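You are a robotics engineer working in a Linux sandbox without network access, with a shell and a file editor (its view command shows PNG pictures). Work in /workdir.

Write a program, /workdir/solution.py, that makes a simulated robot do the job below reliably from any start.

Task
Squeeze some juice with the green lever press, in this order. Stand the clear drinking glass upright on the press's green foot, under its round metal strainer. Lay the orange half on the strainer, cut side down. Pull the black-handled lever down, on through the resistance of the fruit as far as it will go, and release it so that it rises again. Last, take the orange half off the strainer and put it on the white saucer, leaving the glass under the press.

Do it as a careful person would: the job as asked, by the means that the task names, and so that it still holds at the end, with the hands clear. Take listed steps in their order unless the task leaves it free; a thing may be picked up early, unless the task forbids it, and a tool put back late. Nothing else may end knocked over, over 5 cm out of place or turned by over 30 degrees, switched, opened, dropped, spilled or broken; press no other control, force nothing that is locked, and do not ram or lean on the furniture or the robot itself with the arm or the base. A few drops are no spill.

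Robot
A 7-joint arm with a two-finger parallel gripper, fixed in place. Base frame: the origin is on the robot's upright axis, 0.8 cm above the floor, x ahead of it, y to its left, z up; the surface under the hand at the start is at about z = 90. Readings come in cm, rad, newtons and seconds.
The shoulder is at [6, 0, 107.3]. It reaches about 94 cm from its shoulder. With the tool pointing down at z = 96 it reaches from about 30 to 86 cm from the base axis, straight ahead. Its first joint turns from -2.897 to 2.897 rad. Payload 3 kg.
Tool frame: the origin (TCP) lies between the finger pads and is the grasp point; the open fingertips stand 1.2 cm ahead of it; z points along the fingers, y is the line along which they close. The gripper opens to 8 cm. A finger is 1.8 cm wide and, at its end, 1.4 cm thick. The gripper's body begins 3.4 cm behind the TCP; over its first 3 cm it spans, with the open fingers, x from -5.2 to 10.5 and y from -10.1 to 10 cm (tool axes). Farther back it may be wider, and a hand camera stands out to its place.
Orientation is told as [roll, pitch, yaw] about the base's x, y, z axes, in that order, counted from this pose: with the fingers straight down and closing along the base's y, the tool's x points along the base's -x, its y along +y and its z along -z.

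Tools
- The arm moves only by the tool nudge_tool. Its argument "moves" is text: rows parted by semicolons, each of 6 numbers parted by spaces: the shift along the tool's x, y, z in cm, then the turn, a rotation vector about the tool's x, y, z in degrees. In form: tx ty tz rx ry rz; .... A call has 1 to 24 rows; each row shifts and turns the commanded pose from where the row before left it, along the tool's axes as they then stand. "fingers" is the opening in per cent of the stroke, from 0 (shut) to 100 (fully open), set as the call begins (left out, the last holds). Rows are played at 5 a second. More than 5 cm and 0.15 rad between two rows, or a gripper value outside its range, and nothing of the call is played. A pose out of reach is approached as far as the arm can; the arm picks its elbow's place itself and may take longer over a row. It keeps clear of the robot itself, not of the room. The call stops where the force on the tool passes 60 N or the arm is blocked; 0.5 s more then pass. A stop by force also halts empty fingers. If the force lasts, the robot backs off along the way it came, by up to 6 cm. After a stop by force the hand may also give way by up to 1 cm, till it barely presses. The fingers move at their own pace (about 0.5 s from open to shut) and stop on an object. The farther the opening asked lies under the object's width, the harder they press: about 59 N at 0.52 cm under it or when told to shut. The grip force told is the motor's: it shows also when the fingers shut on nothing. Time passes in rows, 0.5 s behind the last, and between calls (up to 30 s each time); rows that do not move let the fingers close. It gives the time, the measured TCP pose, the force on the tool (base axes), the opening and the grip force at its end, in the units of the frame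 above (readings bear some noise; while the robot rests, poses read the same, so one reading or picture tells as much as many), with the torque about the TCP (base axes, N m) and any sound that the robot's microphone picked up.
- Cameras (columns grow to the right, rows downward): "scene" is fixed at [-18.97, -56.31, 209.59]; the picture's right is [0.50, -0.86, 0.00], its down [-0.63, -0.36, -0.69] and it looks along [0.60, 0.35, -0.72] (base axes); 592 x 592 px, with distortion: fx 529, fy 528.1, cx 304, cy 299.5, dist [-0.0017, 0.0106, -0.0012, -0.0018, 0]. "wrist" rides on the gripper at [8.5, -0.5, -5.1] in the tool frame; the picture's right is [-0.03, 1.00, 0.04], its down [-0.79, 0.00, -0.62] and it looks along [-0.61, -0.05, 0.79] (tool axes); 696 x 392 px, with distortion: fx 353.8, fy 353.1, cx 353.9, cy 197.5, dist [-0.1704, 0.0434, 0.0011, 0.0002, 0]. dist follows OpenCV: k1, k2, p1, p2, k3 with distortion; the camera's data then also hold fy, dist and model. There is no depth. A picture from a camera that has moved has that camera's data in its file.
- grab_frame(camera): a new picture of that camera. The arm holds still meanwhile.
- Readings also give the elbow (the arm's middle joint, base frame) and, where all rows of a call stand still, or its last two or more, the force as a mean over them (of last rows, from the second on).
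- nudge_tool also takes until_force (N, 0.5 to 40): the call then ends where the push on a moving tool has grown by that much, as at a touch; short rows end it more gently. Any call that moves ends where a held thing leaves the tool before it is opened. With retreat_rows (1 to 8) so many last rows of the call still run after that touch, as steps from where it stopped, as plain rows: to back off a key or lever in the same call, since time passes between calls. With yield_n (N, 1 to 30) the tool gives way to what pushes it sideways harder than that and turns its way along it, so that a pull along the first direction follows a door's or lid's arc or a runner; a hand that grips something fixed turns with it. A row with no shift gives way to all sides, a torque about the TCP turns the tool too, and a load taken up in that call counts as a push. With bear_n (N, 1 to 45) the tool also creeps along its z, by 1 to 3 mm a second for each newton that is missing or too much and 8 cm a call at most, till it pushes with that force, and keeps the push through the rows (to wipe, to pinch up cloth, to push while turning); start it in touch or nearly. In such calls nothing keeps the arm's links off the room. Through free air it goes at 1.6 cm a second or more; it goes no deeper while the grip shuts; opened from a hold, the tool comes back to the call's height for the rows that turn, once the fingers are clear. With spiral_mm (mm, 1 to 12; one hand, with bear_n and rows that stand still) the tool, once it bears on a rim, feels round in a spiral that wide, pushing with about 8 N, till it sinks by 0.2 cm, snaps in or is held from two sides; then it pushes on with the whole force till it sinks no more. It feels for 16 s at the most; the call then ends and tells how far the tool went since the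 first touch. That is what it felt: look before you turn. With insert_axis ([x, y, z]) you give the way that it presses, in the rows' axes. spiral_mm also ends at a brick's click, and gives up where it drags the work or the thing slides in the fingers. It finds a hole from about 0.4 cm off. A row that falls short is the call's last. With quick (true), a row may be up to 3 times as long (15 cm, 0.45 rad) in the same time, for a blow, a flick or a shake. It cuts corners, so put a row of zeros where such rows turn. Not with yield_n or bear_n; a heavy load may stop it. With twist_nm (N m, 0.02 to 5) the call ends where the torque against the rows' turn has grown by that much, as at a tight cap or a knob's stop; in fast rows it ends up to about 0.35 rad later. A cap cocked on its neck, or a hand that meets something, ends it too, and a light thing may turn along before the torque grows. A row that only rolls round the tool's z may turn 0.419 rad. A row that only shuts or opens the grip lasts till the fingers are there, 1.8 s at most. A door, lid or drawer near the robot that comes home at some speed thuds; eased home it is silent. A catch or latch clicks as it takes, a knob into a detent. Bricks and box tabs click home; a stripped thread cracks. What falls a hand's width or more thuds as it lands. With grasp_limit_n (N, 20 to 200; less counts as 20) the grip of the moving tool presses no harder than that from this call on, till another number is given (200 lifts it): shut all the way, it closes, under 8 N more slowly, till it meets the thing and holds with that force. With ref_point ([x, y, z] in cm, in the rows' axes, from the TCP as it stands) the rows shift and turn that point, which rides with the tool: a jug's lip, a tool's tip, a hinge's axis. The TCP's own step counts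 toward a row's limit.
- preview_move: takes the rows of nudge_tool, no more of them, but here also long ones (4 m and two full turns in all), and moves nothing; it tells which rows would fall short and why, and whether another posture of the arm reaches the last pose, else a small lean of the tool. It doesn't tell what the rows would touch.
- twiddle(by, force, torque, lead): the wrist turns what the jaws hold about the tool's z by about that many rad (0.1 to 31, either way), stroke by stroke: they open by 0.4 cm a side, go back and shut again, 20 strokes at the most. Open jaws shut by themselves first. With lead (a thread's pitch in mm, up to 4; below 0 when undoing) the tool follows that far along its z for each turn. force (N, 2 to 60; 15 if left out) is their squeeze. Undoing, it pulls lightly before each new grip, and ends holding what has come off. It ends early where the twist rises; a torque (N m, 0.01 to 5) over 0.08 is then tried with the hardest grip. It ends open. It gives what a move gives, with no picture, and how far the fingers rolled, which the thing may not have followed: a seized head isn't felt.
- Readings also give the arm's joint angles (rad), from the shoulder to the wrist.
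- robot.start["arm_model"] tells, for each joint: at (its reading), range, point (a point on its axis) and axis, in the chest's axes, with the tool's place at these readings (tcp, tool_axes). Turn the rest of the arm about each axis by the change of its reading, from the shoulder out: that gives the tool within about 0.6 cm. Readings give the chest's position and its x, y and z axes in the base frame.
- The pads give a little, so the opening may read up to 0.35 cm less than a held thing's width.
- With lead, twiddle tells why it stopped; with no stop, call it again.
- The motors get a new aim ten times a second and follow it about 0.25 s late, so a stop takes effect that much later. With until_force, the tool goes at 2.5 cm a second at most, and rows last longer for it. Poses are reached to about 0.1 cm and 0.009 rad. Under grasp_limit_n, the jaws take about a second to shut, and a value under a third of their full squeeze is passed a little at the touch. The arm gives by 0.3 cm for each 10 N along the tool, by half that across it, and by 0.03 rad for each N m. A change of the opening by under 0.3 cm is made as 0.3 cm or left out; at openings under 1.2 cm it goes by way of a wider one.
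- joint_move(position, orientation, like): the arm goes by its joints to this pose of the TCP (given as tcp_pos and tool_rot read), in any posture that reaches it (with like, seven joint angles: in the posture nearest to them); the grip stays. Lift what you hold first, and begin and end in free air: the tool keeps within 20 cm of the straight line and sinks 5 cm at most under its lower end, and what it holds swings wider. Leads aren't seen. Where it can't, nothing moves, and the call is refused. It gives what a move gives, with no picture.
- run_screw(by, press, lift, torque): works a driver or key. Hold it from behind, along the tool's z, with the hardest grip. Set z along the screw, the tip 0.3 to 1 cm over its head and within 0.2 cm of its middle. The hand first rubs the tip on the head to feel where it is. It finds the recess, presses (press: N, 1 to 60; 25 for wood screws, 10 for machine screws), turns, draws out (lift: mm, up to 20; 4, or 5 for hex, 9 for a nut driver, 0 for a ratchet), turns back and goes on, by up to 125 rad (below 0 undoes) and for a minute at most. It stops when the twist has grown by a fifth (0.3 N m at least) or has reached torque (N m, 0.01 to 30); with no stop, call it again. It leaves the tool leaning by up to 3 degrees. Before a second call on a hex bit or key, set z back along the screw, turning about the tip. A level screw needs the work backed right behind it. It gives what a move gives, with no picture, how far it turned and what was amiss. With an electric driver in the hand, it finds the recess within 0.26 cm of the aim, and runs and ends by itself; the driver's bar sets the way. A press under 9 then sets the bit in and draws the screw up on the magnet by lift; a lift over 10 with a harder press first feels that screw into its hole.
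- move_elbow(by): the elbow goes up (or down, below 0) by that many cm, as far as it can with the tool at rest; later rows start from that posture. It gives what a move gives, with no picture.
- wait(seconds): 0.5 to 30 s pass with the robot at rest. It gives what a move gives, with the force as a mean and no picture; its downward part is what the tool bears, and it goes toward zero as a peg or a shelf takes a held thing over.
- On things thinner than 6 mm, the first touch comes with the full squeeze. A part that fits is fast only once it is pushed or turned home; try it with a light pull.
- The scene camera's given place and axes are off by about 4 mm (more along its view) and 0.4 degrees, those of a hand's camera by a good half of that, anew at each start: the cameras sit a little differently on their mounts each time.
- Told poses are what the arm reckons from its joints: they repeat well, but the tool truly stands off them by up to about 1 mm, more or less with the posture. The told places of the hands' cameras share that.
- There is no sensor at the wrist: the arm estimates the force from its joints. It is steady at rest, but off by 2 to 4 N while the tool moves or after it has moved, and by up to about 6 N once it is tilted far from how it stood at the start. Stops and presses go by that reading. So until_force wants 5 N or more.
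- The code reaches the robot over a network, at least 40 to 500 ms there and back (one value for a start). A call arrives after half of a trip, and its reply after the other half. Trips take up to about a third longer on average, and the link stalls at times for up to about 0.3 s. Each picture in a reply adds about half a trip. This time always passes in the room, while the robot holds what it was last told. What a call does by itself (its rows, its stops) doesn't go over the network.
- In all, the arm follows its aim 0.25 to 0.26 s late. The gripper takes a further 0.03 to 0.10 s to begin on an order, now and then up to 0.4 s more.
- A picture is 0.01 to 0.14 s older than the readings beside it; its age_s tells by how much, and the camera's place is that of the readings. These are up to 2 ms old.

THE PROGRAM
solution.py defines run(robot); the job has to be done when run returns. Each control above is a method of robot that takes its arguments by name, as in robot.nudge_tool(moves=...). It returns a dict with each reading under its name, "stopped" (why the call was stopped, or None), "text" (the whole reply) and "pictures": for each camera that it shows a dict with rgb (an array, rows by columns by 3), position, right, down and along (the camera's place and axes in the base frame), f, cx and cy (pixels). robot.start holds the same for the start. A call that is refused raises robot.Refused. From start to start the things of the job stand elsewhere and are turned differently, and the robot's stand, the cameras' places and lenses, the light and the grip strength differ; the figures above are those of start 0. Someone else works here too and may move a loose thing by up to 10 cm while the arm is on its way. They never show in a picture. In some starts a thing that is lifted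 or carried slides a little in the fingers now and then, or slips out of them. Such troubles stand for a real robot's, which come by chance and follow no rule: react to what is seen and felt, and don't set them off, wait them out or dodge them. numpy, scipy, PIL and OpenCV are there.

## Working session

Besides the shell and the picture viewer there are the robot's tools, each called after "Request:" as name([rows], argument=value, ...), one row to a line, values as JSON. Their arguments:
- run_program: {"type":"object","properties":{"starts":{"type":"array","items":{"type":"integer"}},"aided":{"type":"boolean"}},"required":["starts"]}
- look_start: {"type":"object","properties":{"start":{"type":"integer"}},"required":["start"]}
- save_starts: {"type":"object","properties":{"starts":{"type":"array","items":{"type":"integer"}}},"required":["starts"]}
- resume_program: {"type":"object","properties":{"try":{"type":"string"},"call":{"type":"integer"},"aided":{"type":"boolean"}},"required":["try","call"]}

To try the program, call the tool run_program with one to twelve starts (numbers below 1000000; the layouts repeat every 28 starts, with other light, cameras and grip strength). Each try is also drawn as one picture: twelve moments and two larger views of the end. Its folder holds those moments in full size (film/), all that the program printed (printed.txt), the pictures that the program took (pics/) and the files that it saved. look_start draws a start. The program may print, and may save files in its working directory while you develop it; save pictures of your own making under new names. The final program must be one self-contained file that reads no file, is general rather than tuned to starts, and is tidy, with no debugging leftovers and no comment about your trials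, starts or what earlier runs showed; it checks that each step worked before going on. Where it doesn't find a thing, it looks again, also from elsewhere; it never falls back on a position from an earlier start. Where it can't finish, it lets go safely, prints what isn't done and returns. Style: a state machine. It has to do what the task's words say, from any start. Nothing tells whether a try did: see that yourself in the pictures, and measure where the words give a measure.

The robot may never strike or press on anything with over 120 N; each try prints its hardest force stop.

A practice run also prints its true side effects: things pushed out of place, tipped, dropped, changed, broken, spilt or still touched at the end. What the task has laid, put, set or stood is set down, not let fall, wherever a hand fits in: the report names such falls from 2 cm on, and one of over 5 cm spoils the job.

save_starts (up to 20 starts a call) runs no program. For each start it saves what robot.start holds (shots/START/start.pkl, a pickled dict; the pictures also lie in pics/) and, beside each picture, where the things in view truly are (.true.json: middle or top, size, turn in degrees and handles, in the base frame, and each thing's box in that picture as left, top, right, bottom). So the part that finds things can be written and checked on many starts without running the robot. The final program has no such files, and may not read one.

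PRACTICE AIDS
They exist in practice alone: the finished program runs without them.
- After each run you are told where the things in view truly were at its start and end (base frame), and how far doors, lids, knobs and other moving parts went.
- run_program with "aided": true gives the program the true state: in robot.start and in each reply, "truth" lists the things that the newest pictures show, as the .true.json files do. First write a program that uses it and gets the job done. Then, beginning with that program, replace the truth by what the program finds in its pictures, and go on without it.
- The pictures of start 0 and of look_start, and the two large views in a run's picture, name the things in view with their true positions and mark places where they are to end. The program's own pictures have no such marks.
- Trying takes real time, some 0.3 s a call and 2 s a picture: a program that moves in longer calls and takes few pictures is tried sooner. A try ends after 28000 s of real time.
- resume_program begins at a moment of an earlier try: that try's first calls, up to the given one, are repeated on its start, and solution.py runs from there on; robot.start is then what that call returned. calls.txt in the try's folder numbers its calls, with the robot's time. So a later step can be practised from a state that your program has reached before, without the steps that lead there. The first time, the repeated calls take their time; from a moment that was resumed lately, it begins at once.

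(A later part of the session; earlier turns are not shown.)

View /workdir/v/m0.png

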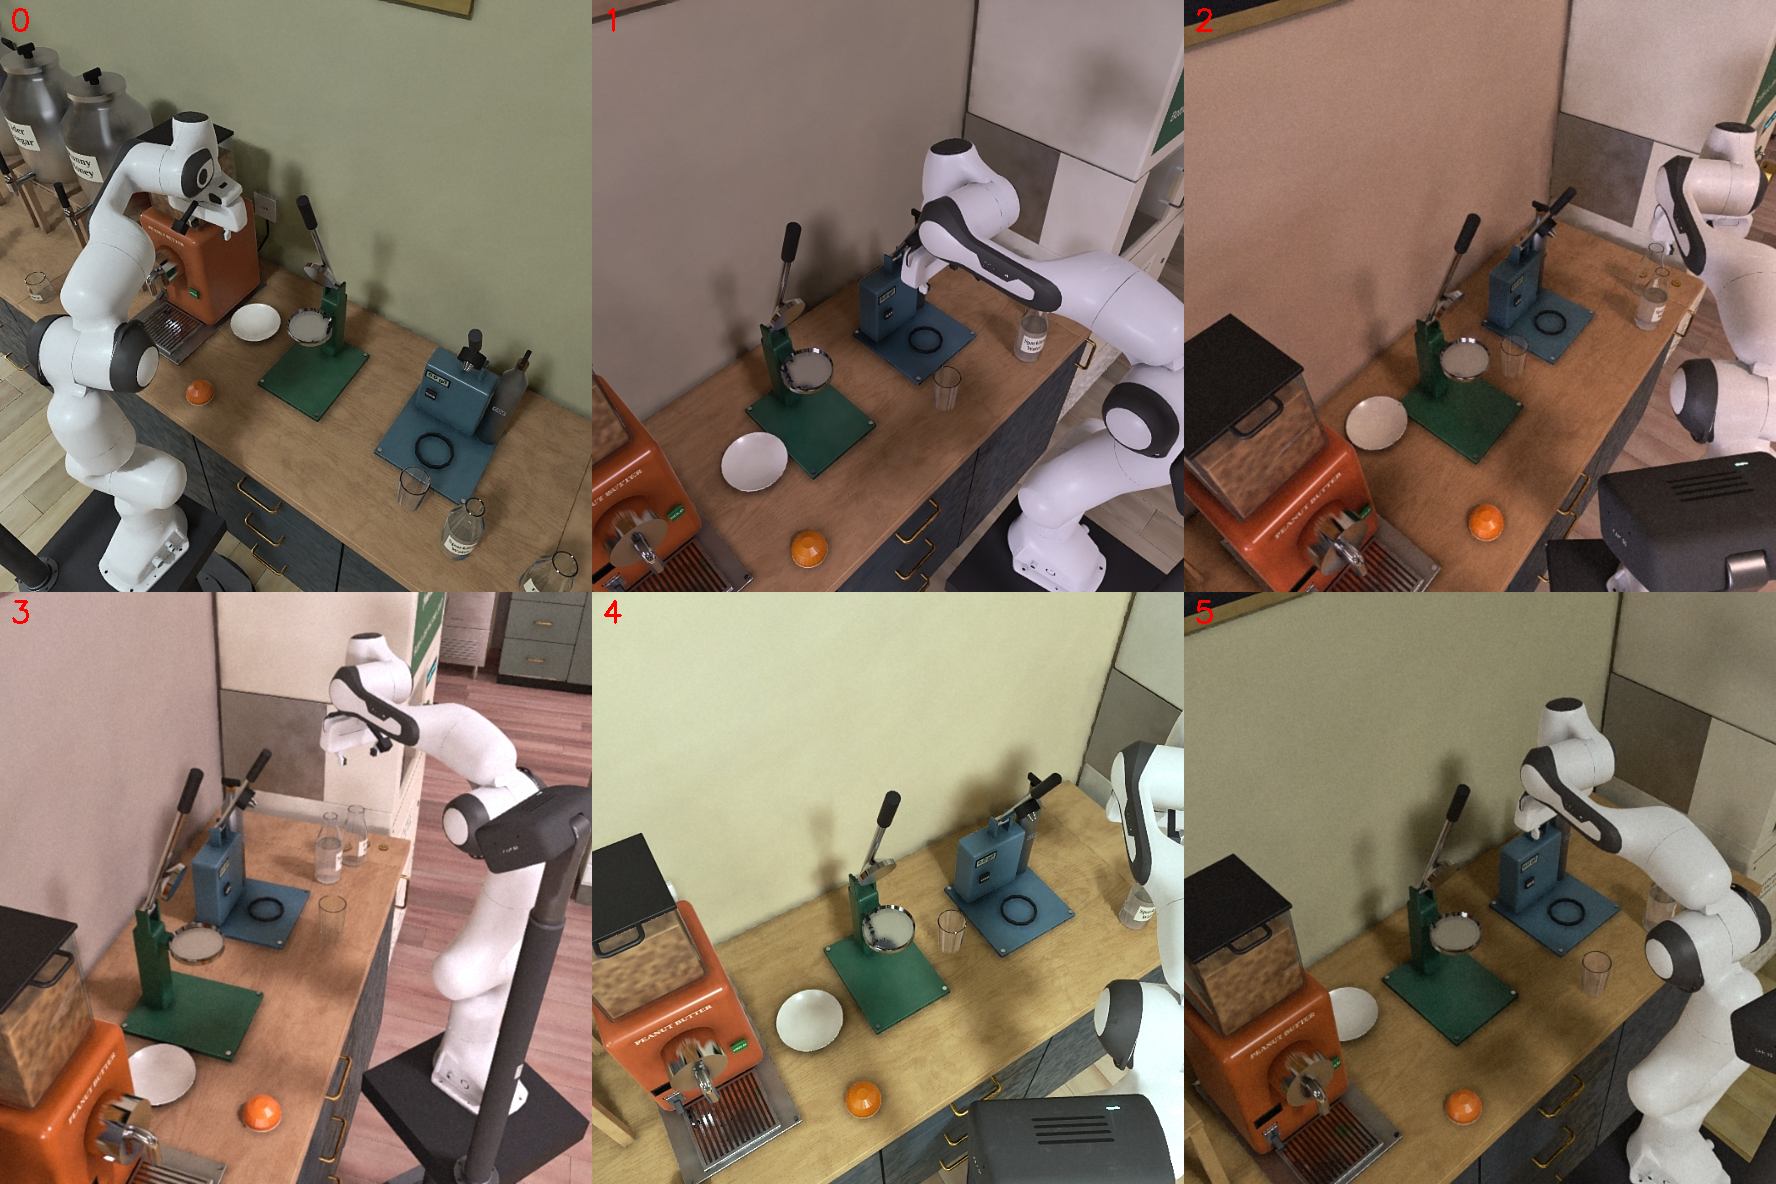

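View /workdir/v/m6.png

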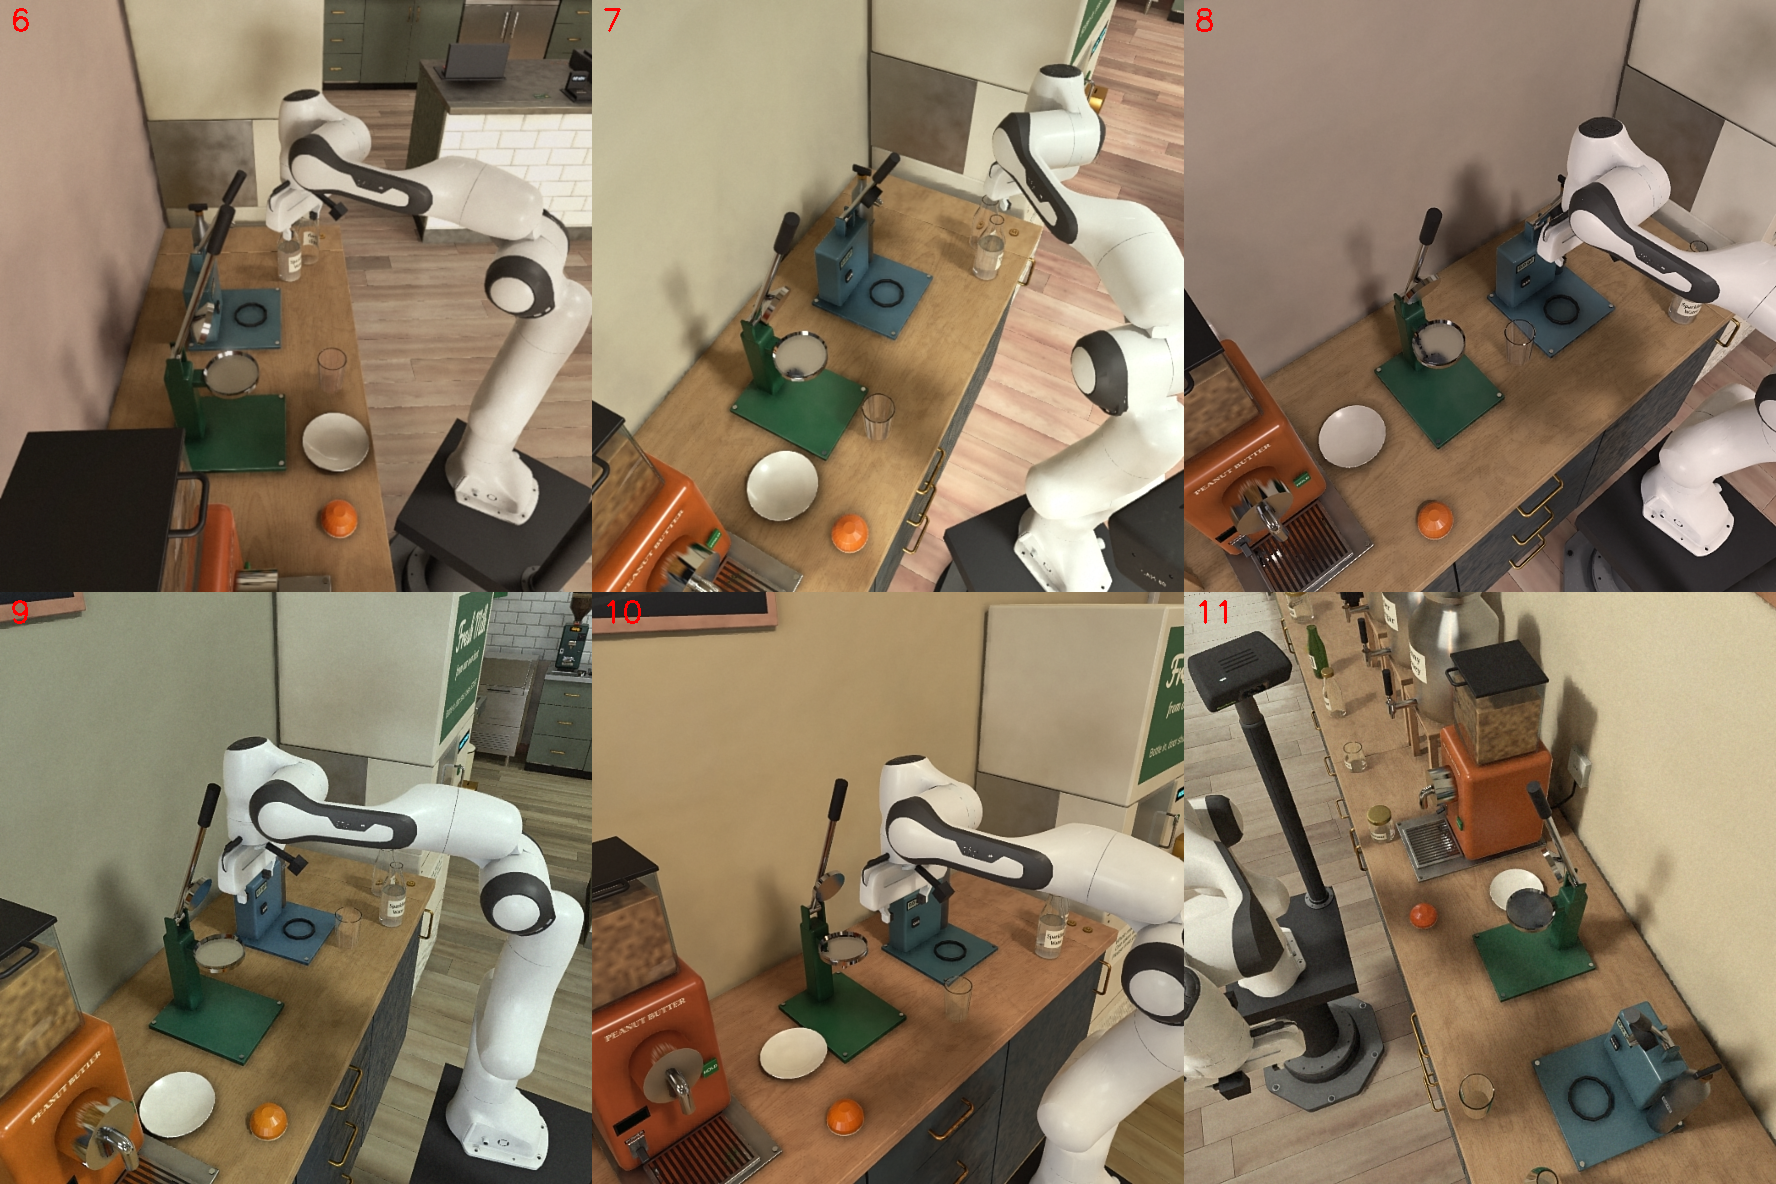

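View /workdir/v/m12.png

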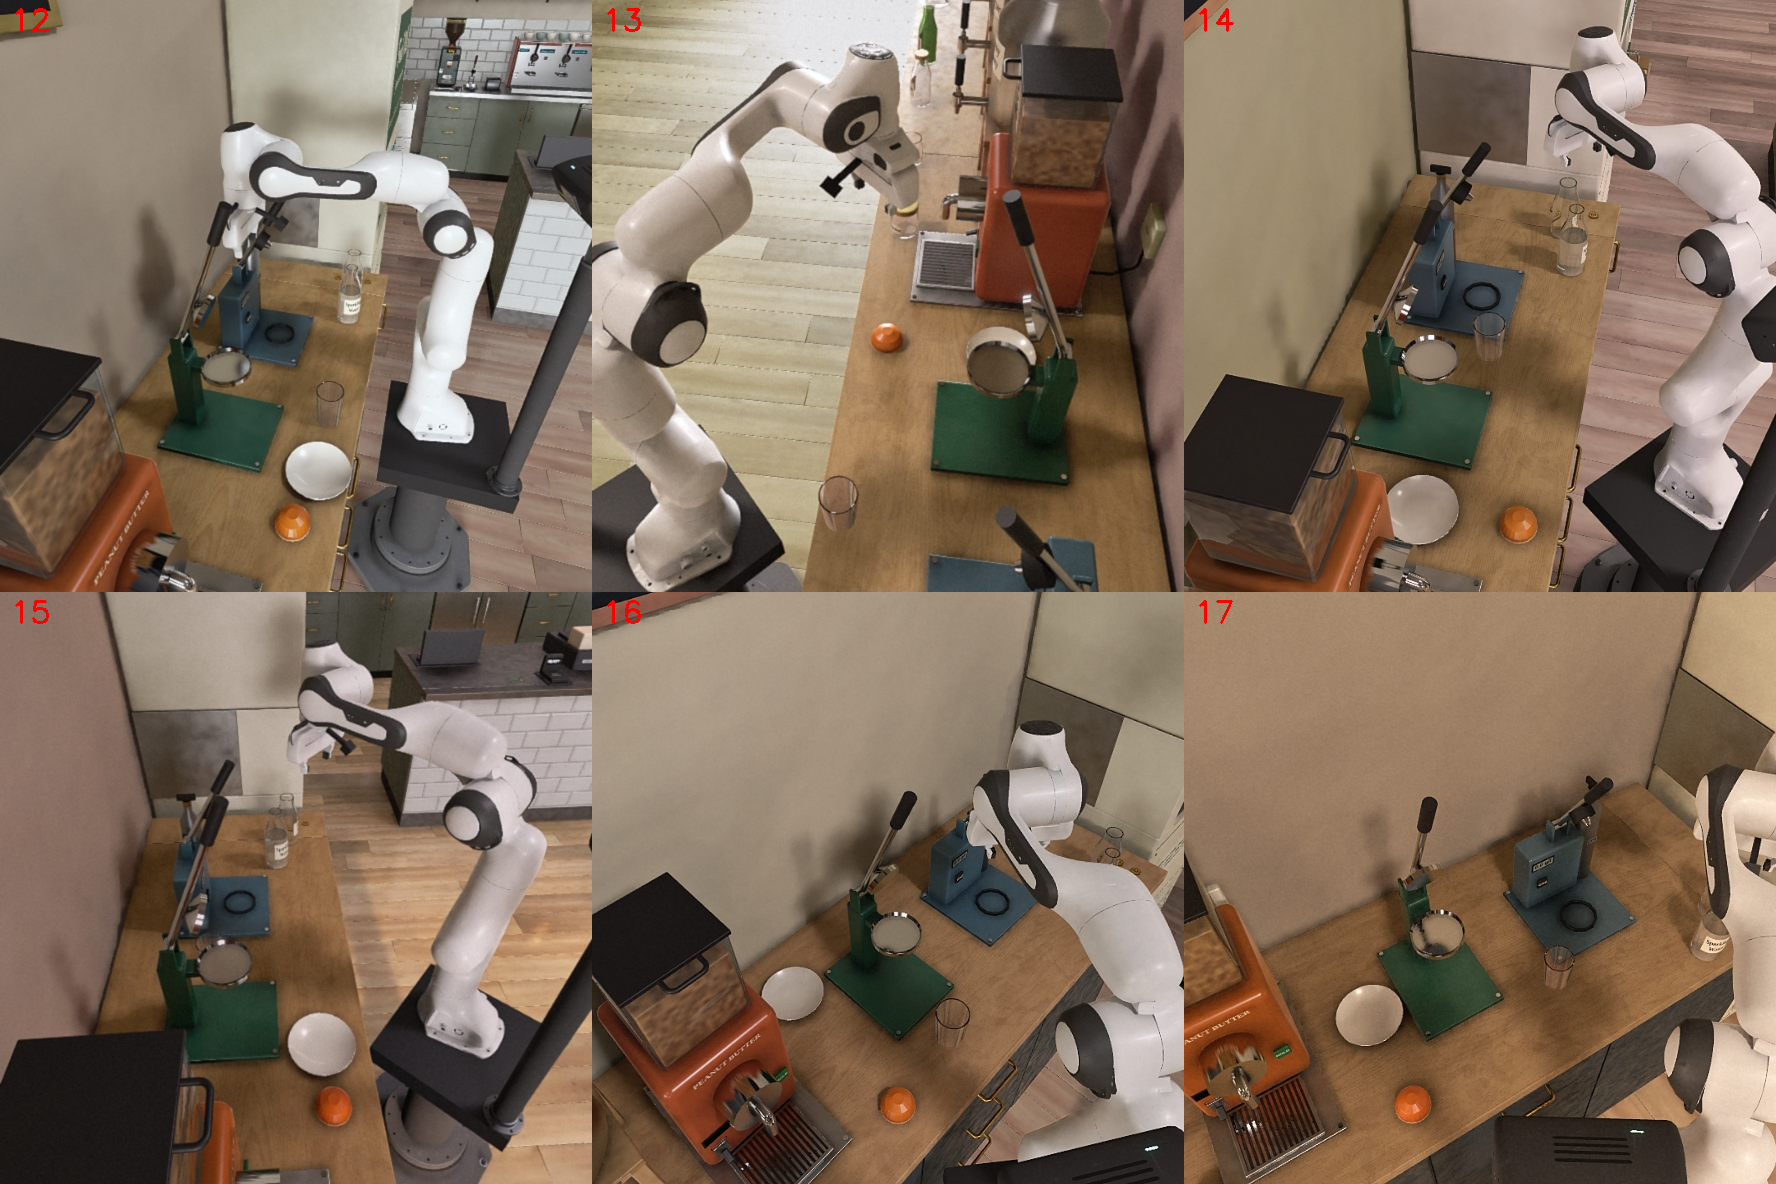

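View /workdir/v/m18.png

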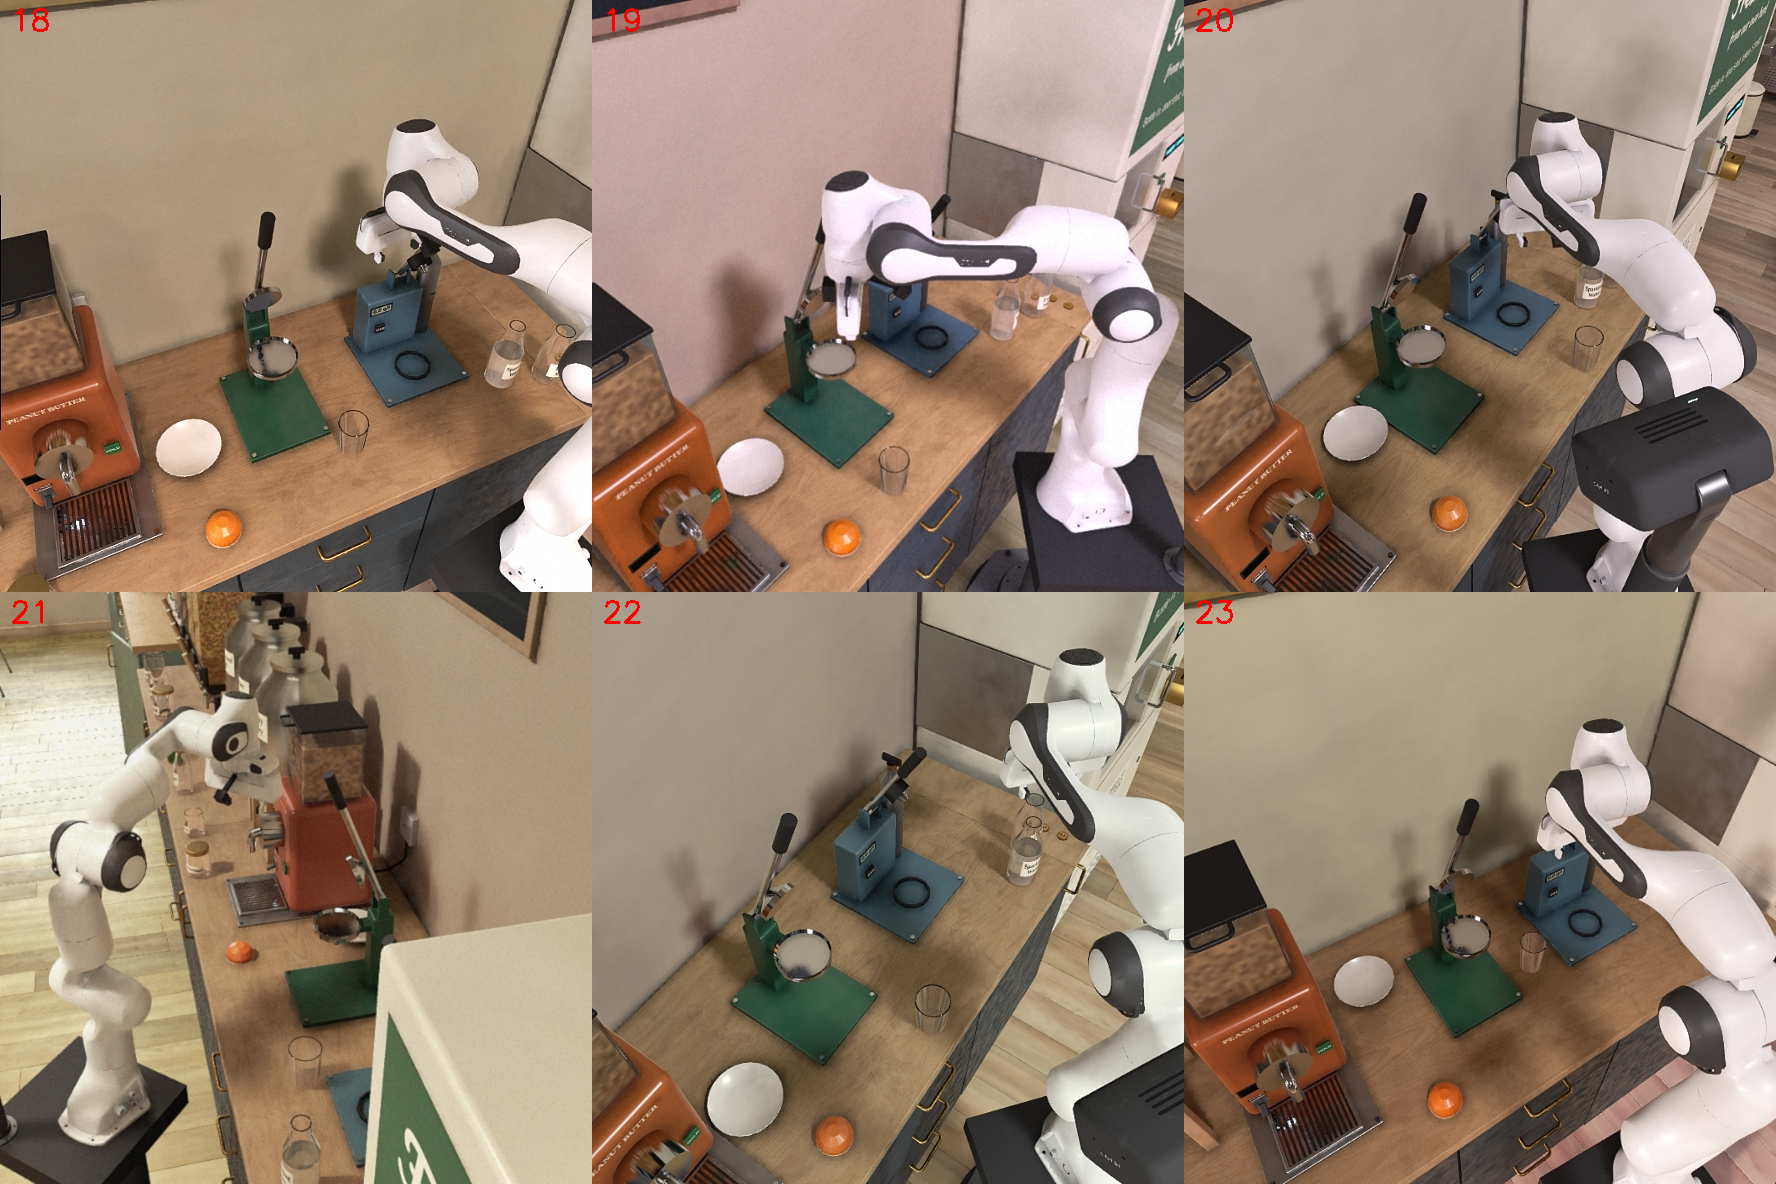

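View /workdir/v/m24.png

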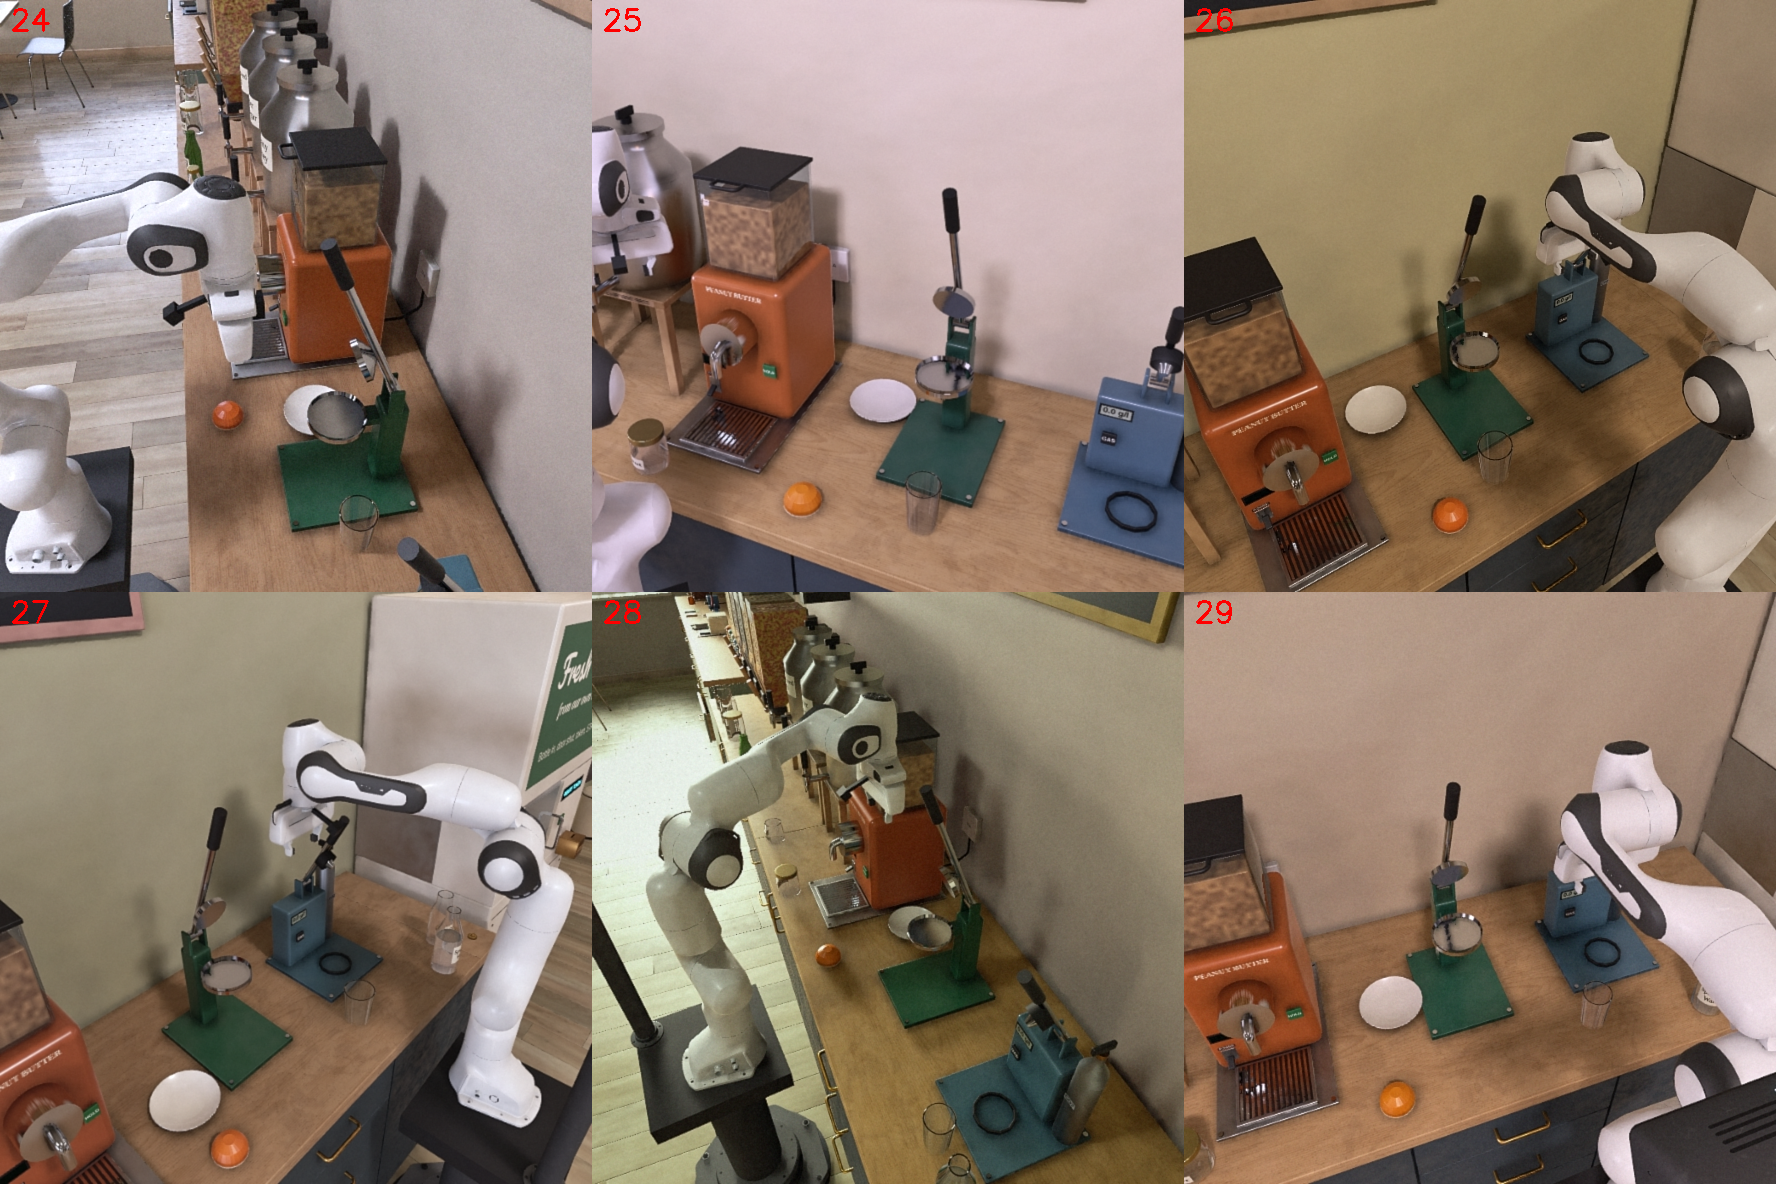

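```bash
cd /workdir && cat > tab2.py <<'E'
import json,pickle,sys,os,numpy as np
for s in range(28):
    T={t['name']:t for t in json.load(open(f'shots/{s}/pics/000_scene.true.json'))['things']}
    st=pickle.load(open(f'shots/{s}/start.pkl','rb'))
    g=T['juice glass'];o=T['orange half'];l=T['orange press lever'];sa=T['saucer'];p=T['press strainer']
    P=np.array(p['top']); P[2]=g['foot_top_z'][0]; a=np.radians(p['yaw']+180)
    R=np.array([[np.cos(a),np.sin(a),0],[-np.sin(a),np.cos(a),0],[0,0,1]])
    f=lambda x:(R@(np.array(x)-P)).round(1)
    c=np.array(o['corners'])
    print(s,'yaw',round((p['yaw']+360)%360-180),'G',f(g['centre'])[:2],g['size'],'O',f(o['centre']),np.linalg.norm(c[0]-c[2]).round(1),'S',f(sa['centre'])[:2],'sh',f([6,0,107.3]),'tcp',f(st['tcp_pos']))
print(f(l['pivot']),f(l['handles'][0]),f(l['centre']))
for s in (25,4,0):
    T={t['name']:t for t in json.load(open(f'shots/{s}/pics/000_scene.true.json'))['things']}
    g=T['juice glass'];p=T['press strainer']
    P=np.array(p['top']); P[2]=g['foot_top_z'][0]; a=np.radians(p['yaw']+180)
    R=np.array([[np.cos(a),np.sin(a),0],[-np.sin(a),np.cos(a),0],[0,0,1]])
    for n,t in T.items(): print(n,f(t.get('centre',t.get('top'))),t.get('size'),[f(h) for h in t.get('handles',[])], f(t['pivot']) if 'pivot' in t else '')
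E
python3 tab2.py
```

```text
0 yaw -6 G [-14.7 -38.7] [6.7, 6.3, 10.4] O [-21.7  20.6   1.4] 7.3 S [ 6.  24.2] sh [-51.1   9.8  18.1] tcp [-2.9 27.4 41.4]
1 yaw -2 G [-17.3 -27. ] [6.7, 6.3, 10.4] O [-21.9  20.3   1.4] 7.3 S [ 2.  16.6] sh [-52.6 -21.6  18.1] tcp [-13.6 -25.6  41.4]
2 yaw 52 G [ -1.5 -18.2] [7.4, 7.0, 10.5] O [-20.1  19.3   1.4] 7.2 S [15.6 16.3] sh [-53.9   3.1  16.9] tcp [-30.2 -42.5  40.2]
3 yaw 41 G [-19.5 -34.9] [6.8, 6.5, 10.4] O [-20.7  20.    1.4] 7.3 S [ 2.  18.1] sh [-56.8 -17.5  18.1] tcp [-19.7 -52.9  41.5]
4 yaw 41 G [  0.7 -17.6] [6.9, 6.6, 10.0] O [-21.3  19.3   1.5] 7.4 S [ 0.2 21.1] sh [-54.7 -11.9  17. ] tcp [-19.3 -49.   40.3]
5 yaw 2 G [-20.6 -24.7] [6.8, 6.4, 9.4] O [-22.5  18.9   1.4] 7.3 S [13.  22.6] sh [-53.3 -10.7  16.9] tcp [ -3.9 -24.7  40.2]
6 yaw 38 G [-22.  -13.7] [7.1, 6.8, 9.7] O [-21.1  21.1   1.4] 7.3 S [-21.7   3.7] sh [-57.4   3.4  17.5] tcp [-15.  -25.6  40.8]
7 yaw 40 G [-17.1  -2. ] [7.2, 6.9, 10.4] O [-22.4  21.    1.4] 7.3 S [-5.2 19.2] sh [-60.7  -3.4  18.3] tcp [-29.5 -44.2  41.7]
8 yaw 1 G [ -3.6 -20.4] [7.5, 7.1, 10.6] O [-22.5  19.6   1.4] 7.3 S [ 4.1 22.9] sh [-49.1 -30.4  16.4] tcp [-10.  -28.2  39.7]
9 yaw 0 G [-15.4 -39.8] [7.6, 7.3, 10.2] O [-22.   19.6   1.4] 7.3 S [-3.6 24.2] sh [-60.1  -9.9  18. ] tcp [-9.5 -1.4 41.3]
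10 yaw 0 G [-18.  -19.9] [6.8, 6.5, 9.5] O [-21.4  19.    1.4] 7.3 S [-0.6 16.5] sh [-57.1  -7.7  16.3] tcp [-18.5  -1.2  39.6]
11 yaw 91 G [-24.2 -30.4] [7.5, 7.1, 9.5] O [-20.8  20.5   1.4] 7.3 S [ 5.9 19.1] sh [-64.6  27.4  16.5] tcp [-60.3 -23.7  39.9]
12 yaw 0 G [-22.4  -9.8] [6.9, 6.6, 10.2] O [-20.9  19.3   1.4] 7.3 S [-23.4   6.3] sh [-47.1 -33.3  16.3] tcp [  3.5 -24.9  39.6]
13 yaw -46 G [-25.9 -21. ] [7.0, 6.6, 9.3] O [-22.5  20.    1.4] 7.2 S [ 2.7 18.4] sh [-55.5 -18.7  16.7] tcp [-25.   22.6  40. ]
14 yaw 40 G [ -6.7 -22.3] [7.4, 7.1, 9.8] O [-22.5  19.7   1.4] 7.2 S [-3.2 21.4] sh [-55.8 -11.   17.2] tcp [-21.2 -48.9  40.5]
15 yaw 42 G [  5.6 -16.8] [7.0, 6.7, 9.3] O [-20.8  20.8   1.4] 7.3 S [-19.9   7.5] sh [-56.1  -9.9  17. ] tcp [-23.1 -49.1  40.3]
16 yaw 40 G [-18.   1.] [7.7, 7.3, 10.5] O [-20.4  20.8   1.4] 7.3 S [16.4 18.9] sh [-54.8   9.   17.7] tcp [-13.1 -20.8  41. ]
17 yaw 51 G [-12.3 -23.2] [6.9, 6.5, 9.6] O [-21.1  18.7   1.4] 7.3 S [ 1.5 18. ] sh [-61.3 -13.2  17.6] tcp [-26.8 -51.2  41. ]
18 yaw -6 G [-15.4 -13. ] [7.0, 6.7, 9.5] O [-22.2  20.3   1.4] 7.3 S [-1.2 22.1] sh [-48.1 -43.6  17.8] tcp [  1.4 -30.1  41.1]
19 yaw -39 G [-22.4   4.8] [6.7, 6.3, 9.8] O [-22.4  21.1   1.4] 7.3 S [ 4.6 22.9] sh [-50.7 -28.3  18.1] tcp [-9.8  2.7 41.4]
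20 yaw 44 G [-25.1 -34.8] [7.3, 7.0, 10.5] O [-21.9  18.9   1.5] 7.2 S [ 7.8 16.7] sh [-56.6  -0.4  16.6] tcp [-13.3 -27.8  39.9]
21 yaw -48 G [-13.6 -25.1] [7.4, 7.1, 9.4] O [-20.2  20.1   1.4] 7.2 S [12.4 24.1] sh [-55.3  -5.5  17.2] tcp [-16.6  28.1  40.5]
22 yaw 40 G [-23.4 -11.6] [7.8, 7.4, 9.5] O [-21.   20.    1.4] 7.3 S [-2.1 24.2] sh [-60.8 -12.6  17.7] tcp [-24.4 -48.7  41.1]
23 yaw 5 G [ -3.  -17.7] [6.9, 6.5, 9.9] O [-21.6  18.8   1.4] 7.3 S [14.8 21.6] sh [-54.2 -13.8  16.8] tcp [ -4.3 -25.7  40.1]
24 yaw -1 G [  1.7 -13.2] [7.3, 7.0, 9.5] O [-20.6  20.6   1.5] 7.3 S [-0.  18.3] sh [-56.5   6.9  17.3] tcp [-17.4   4.9  40.6]
25 yaw -44 G [-17.8  -2.3] [6.7, 6.3, 10.4] O [-21.5  20.7   1.4] 7.4 S [11.3 17.2] sh [-51.7  42.4  16.7] tcp [-16.4  59.4  40.1]
26 yaw -1 G [-16.6   5.2] [7.6, 7.2, 10.1] O [-20.5  18.8   1.4] 7.3 S [13.2 20.8] sh [-55.3 -16.9  16.3] tcp [ -4.4 -23.3  39.6]
27 yaw -3 G [-17.5 -26.7] [7.8, 7.4, 9.4] O [-20.4  19.3   1.4] 7.3 S [-5.4 18.5] sh [-45.9 -42.1  18. ] tcp [  3.9 -29.5  41.3]
[10.4  0.  27.5] [-1.5  0.  57.1] [ 3.6 -0.  41.5]
juice glass [-17.8  -2.3   5.2] [6.7, 6.3, 10.4] [] 
foot of the orange press [0.  0.  1.4] [10.0, 10.0] [] 
orange half [-21.5  20.7   1.4] None [] 
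press strainer [ 0.   0.  21.5] [9.0, 9.0] [] 
orange press lever [ 3.6  0.  41.5] None [array([-1.6,  0. , 57.1])] [10.5 -0.  27.5]
saucer [11.3 17.2  0.9] [15.0, 14.3, 1.9] [] 
runny honey tap [-11.1  74.1  35.6] None [array([-11.1,  74.1,  36.5])] [-11.1  74.1  30.9]
nut butter jar lid [-24.   54.    8.6] [7.0, 7.0, 1.4] [] 
nut hopper lid [ 8.5 43.9 54.5] None [array([-2.9, 44. , 54.5])] [17.4 43.9 55. ]
nut mill run key [-4.  36.6 15. ] None [array([-4.5, 36.6, 15. ])] 
runny honey air vent [ 8.4 74.  61.8] None [array([ 8.4, 74. , 62.5])] [ 8.4 74.  61. ]
nut butter mill power switch [-4.9 51.6  5.8] None [array([-5.6, 51.6,  5.5])] [-3.5 51.5  6.5]
nut butter jar [-24.   54.    4.5] [7.2, 7.1, 9.0] [] 
juice glass [  0.7 -17.6   5.1] [6.9, 6.6, 10.0] [] 
foot of the orange press [0.  0.  1.5] [10.0, 10.0] [] 
orange half [-21.3  19.3   1.5] None [] 
press strainer [ 0.   0.  21.5] [9.0, 9.0] [] 
orange press lever [ 3.6  0.  41.6] None [array([-1.5,  0.1, 57.2])] [10.6  0.1 27.5]
saucer [ 0.2 21.1  1. ] [15.0, 14.3, 1.9] [] 
carbonator clamp lever [  4.1 -37.9  35.2] None [array([  0.2, -37.9,  43.1])] [ 11.2 -37.9  24.1]
gas cylinder valve [ 11.2 -46.8  31.7] None [array([ 11.2, -46.8,  32.3])] [ 11.2 -46.8  31.1]
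table water bottle [-17.8 -61.9  10. ] [7.2, 7.1, 20.0] [] 
farm milk bottle [-16.2 -69.    8.5] [7.2, 7.1, 17.0] [] 
gas key [  6.9 -31.4  11.1] None [array([  6.5, -31.4,  11.1])] 
juice glass [-14.7 -38.7   5.2] [6.7, 6.3, 10.4] [] 
foot of the orange press [0.  0.  1.4] [10.0, 10.0] [] 
orange half [-21.7  20.6   1.4] None [] 
press strainer [ 0.   0.  21.5] [9.0, 9.0] [] 
orange press lever [ 3.6  0.1 41.6] None [array([-1.5,  0. , 57.2])] [10.4  0.1 27.5]
saucer [ 6.  24.2  1. ] [15.0, 14.3, 1.9] [] 
nut hopper lid [ 8.  44.1 54.6] None [array([-3.4, 44. , 54.6])] [17.  44.1 55. ]
nut mill run key [-4.4 36.5 15. ] None [array([-4.7, 36.5, 15. ])] 
nut butter mill power switch [-5.4 51.5  5.9] None [array([-6.1, 51.5,  5.6])] [-4.  51.6  6.5]
```

```bash
cd /workdir && mkdir -p dev && cat > dev/base0.py <<'E'
import numpy as np, cv2, pickle, time
from scipy.spatial.transform import Rotation as Rot
DOWN=np.diag([-1.,1,-1])
def rz(a): return Rot.from_euler('z',a).as_matrix()
def ry(a): return Rot.from_euler('y',a).as_matrix()
def ori(head,tilt,roll=0): return rz(np.radians(head))@ry(-np.radians(tilt))@DOWN@rz(np.radians(roll))
class X:
    def __init__(s,robot):
        s.r=robot; s.last=robot.start; s.log=[]; s.T={}
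        s.take(robot.start)
        p=s.T['press strainer']; s.P=np.array(p['top'])-[0,0,21.5]; s.RP=rz(np.radians(p['yaw']+180))
        s.cp,s.cR=s.p.copy(),s.R.copy()
    def take(s,r):
        s.last=r
        t=r.get('truth')
        if t:
            if isinstance(t,dict): t=t['things']
            s.T.update({a['name']:a for a in t})
        if 'tcp_pos' in r:
            s.p=np.array(r['tcp_pos']); s.R=Rot.from_euler('xyz',r['tool_rot']).as_matrix()@DOWN
        s.log.append(r); return r
    def loc(s,p): return s.RP.T@(np.array(p)-s.P)
    def go(s,p,R=None,step=4.,rstep=0.13,say=True,**kw):
        p=s.P+s.RP@np.array(p,float); R=s.cR if R is None else s.RP@R
        rv=Rot.from_matrix(s.cR.T@R).as_rotvec()
        n=int(max(1,np.ceil(np.linalg.norm(p-s.cp)/step),np.ceil(np.linalg.norm(rv)/rstep)))
        rows=[];Rc=s.cR
        for i in range(n):
            rows.append(np.r_[Rc.T@(p-s.cp)/n,np.degrees(rv/n)]); Rc=Rc@Rot.from_rotvec(rv/n).as_matrix()
        for i in range(0,n,24):
            r=s.take(s.r.nudge_tool(moves='; '.join(' '.join('%.4f'%v for v in w) for w in rows[i:i+24]),**kw))
            if r['stopped']: break
        s.cp,s.cR=(p,R) if not r['stopped'] else (s.p.copy(),s.R.copy())
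        if say: s.say(p)
        return r
    def say(s,p=None):
        r=s.last
        print('t%.1f'%r['time_s'],'at',s.loc(s.p).round(2),'err',None if p is None else (s.RP.T@(s.p-p)).round(2),'F',(s.RP.T@r['ft_force']).round(1),'w',r['gripper_width'],r['gripper_force'],'q',r['joint angles'],r['stopped'],list(r.get('pictures',{})))
    def pic(s,c='wrist'):
        return s.take(s.r.grab_frame(camera=c))
    def save(s): pickle.dump(s.log,open('log.pkl','wb'))
E
cat dev/base0.py > solution.py; cat >> solution.py <<'E'
def run(robot):
    import os
    print(os.getcwd(), [m for m in dir(robot) if not m.startswith('_')])
    x=X(robot)
    r=x.go([-20,0,38],ori(0,10)); print(r['text']); print(r.keys())
    r=x.pic(); print(r['text'],r.keys())
    print(robot.preview_move(moves='0 0 5 0 0 0; 0 0 -200 0 0 0'))
    x.go([-12,0,30],ori(0,35)); x.pic(); x.pic('scene')
    x.go([-12,0,24],ori(0,45)); x.pic()
    x.go([-20,0,56],ori(0,30)); x.pic()
    x.go([-22,0,30],ori(0,10)); x.pic()
    o=x.loc(x.T['orange half']['centre'])
    x.go(o+[-4,0,12],ori(0,0)); x.pic()
    x.go(o+[-5,0,6],ori(0,30)); x.pic(); x.pic('scene')
    x.go(o+[-2,0,22],ori(0,0))
    g=x.loc(x.T['juice glass']['centre'])
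    x.go(g+[-5,0,18],ori(0,0)); x.pic()
    x.go(g+[-5,0,8],ori(0,30)); x.pic(); x.pic('scene')
    x.save()
E
```

```text
(no output)
```

Request:
run_program(starts=[10], aided=true)

```text
start 10: the program crashed; ended at 2 s after 3 calls; force stops 0; side effects: orange press lever was not taken as far as it goes; picture: runs/003_start10/film.png
truly, at the start (base frame, cm): juice glass middle [45.1, -12.2, 95.7], turned 49.0 degrees; foot of the orange press top [63.1, 7.7, 92.4], turned -180.0 degrees; orange half middle [41.7, 26.7, 92.4]; press strainer top [63.1, 7.7, 112.5], turned -180.0 degrees; orange press lever middle [66.8, 7.7, 132.6], turned to -0.0 degrees (shut 0.0, open 68.0); saucer middle [62.5, 24.2, 92.0], turned 62.0 degrees; carbonator clamp lever middle [67.2, -30.3, 126.1], turned to 0.0 degrees (shut 0.0, open 60.0)
truly, at the end (base frame, cm): juice glass middle [45.1, -12.2, 95.7], turned 49.0 degrees; foot of the orange press top [63.1, 7.7, 92.4], turned -180.0 degrees; orange half middle [41.7, 26.7, 92.4]; press strainer top [63.1, 7.7, 112.5], turned -180.0 degrees; orange press lever middle [66.8, 7.7, 132.6], turned to -0.0 degrees (shut 0.0, open 68.0); saucer middle [62.5, 24.2, 92.0], turned 62.0 degrees
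truly, parts that move: orange press lever turns from 0 (shut) to 68 (open) degrees: -0 at the start, -0 to -0 on the way, -0 at the end; carbonator clamp lever turns from 0 (shut) to 60 (open) degrees: 0 at the start, 0 to 0 on the way, 0 at the end
/workdir/runs/003_start10 ['Refused', 'start']
t1.1 at [-19.97   0.    37.96] err [ 0.03  0.   -0.04] F [ 1.2  0.2 -0.3] w 8.01 0.0 q [0.087, -0.637, 0.091, 2.152, 0.026, 1.457, 0.166] None []
time_s: 1.1
tcp_pos: [43.13, 7.7, 128.96]
tool_rot: [0.002, -0.169, -0.001]
ft_force: [1.2, 0.2, -0.3]
torque: [-0.06, 0.04, -0.05]
gripper_width: 8.01
gripper_force: 0.0
joint angles: [0.087, -0.637, 0.091, 2.152, 0.026, 1.457, 0.166]
elbow: [-6.19, -0.28, 137.59]
joints allow a turn about the tool's z of: [2.967, -5.061]
chest position: [-0.01, 0.01, 107.3]
chest axes: [[1.0, 0.0, 0.0], [0.0, 1.0, 0.0], [0.0, 0.0, 1.0]]
dict_keys(['stopped', 'text', 'time_s', 'tcp_pos', 'tool_rot', 'ft_force', 'torque', 'gripper_width', 'gripper_force', 'joint angles', 'elbow', "joints allow a turn about the tool's z of", 'chest position', 'chest axes', 'truth', 'pictures'])
taken dict_keys(['stopped', 'text', 'taken', 'truth', 'pictures'])
Traceback (most recent call last):
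  File "solution.py", line 48, in run
    print(robot.preview_move(moves='0 0 5 0 0 0; 0 0 -200 0 0 0'))
          ~~~~~~~~~~~~~~~~~~^^^^^^^^^^^^^^^^^^^^^^^^^^^^^^^^^^^^^
Refused: -200.0 is not a number from -150 to 150
```

```bash
cd /workdir && sed -i 's/0 0 -200 0 0 0/0 0 -100 0 0 0/' solution.py
```

```text
(no output)
```

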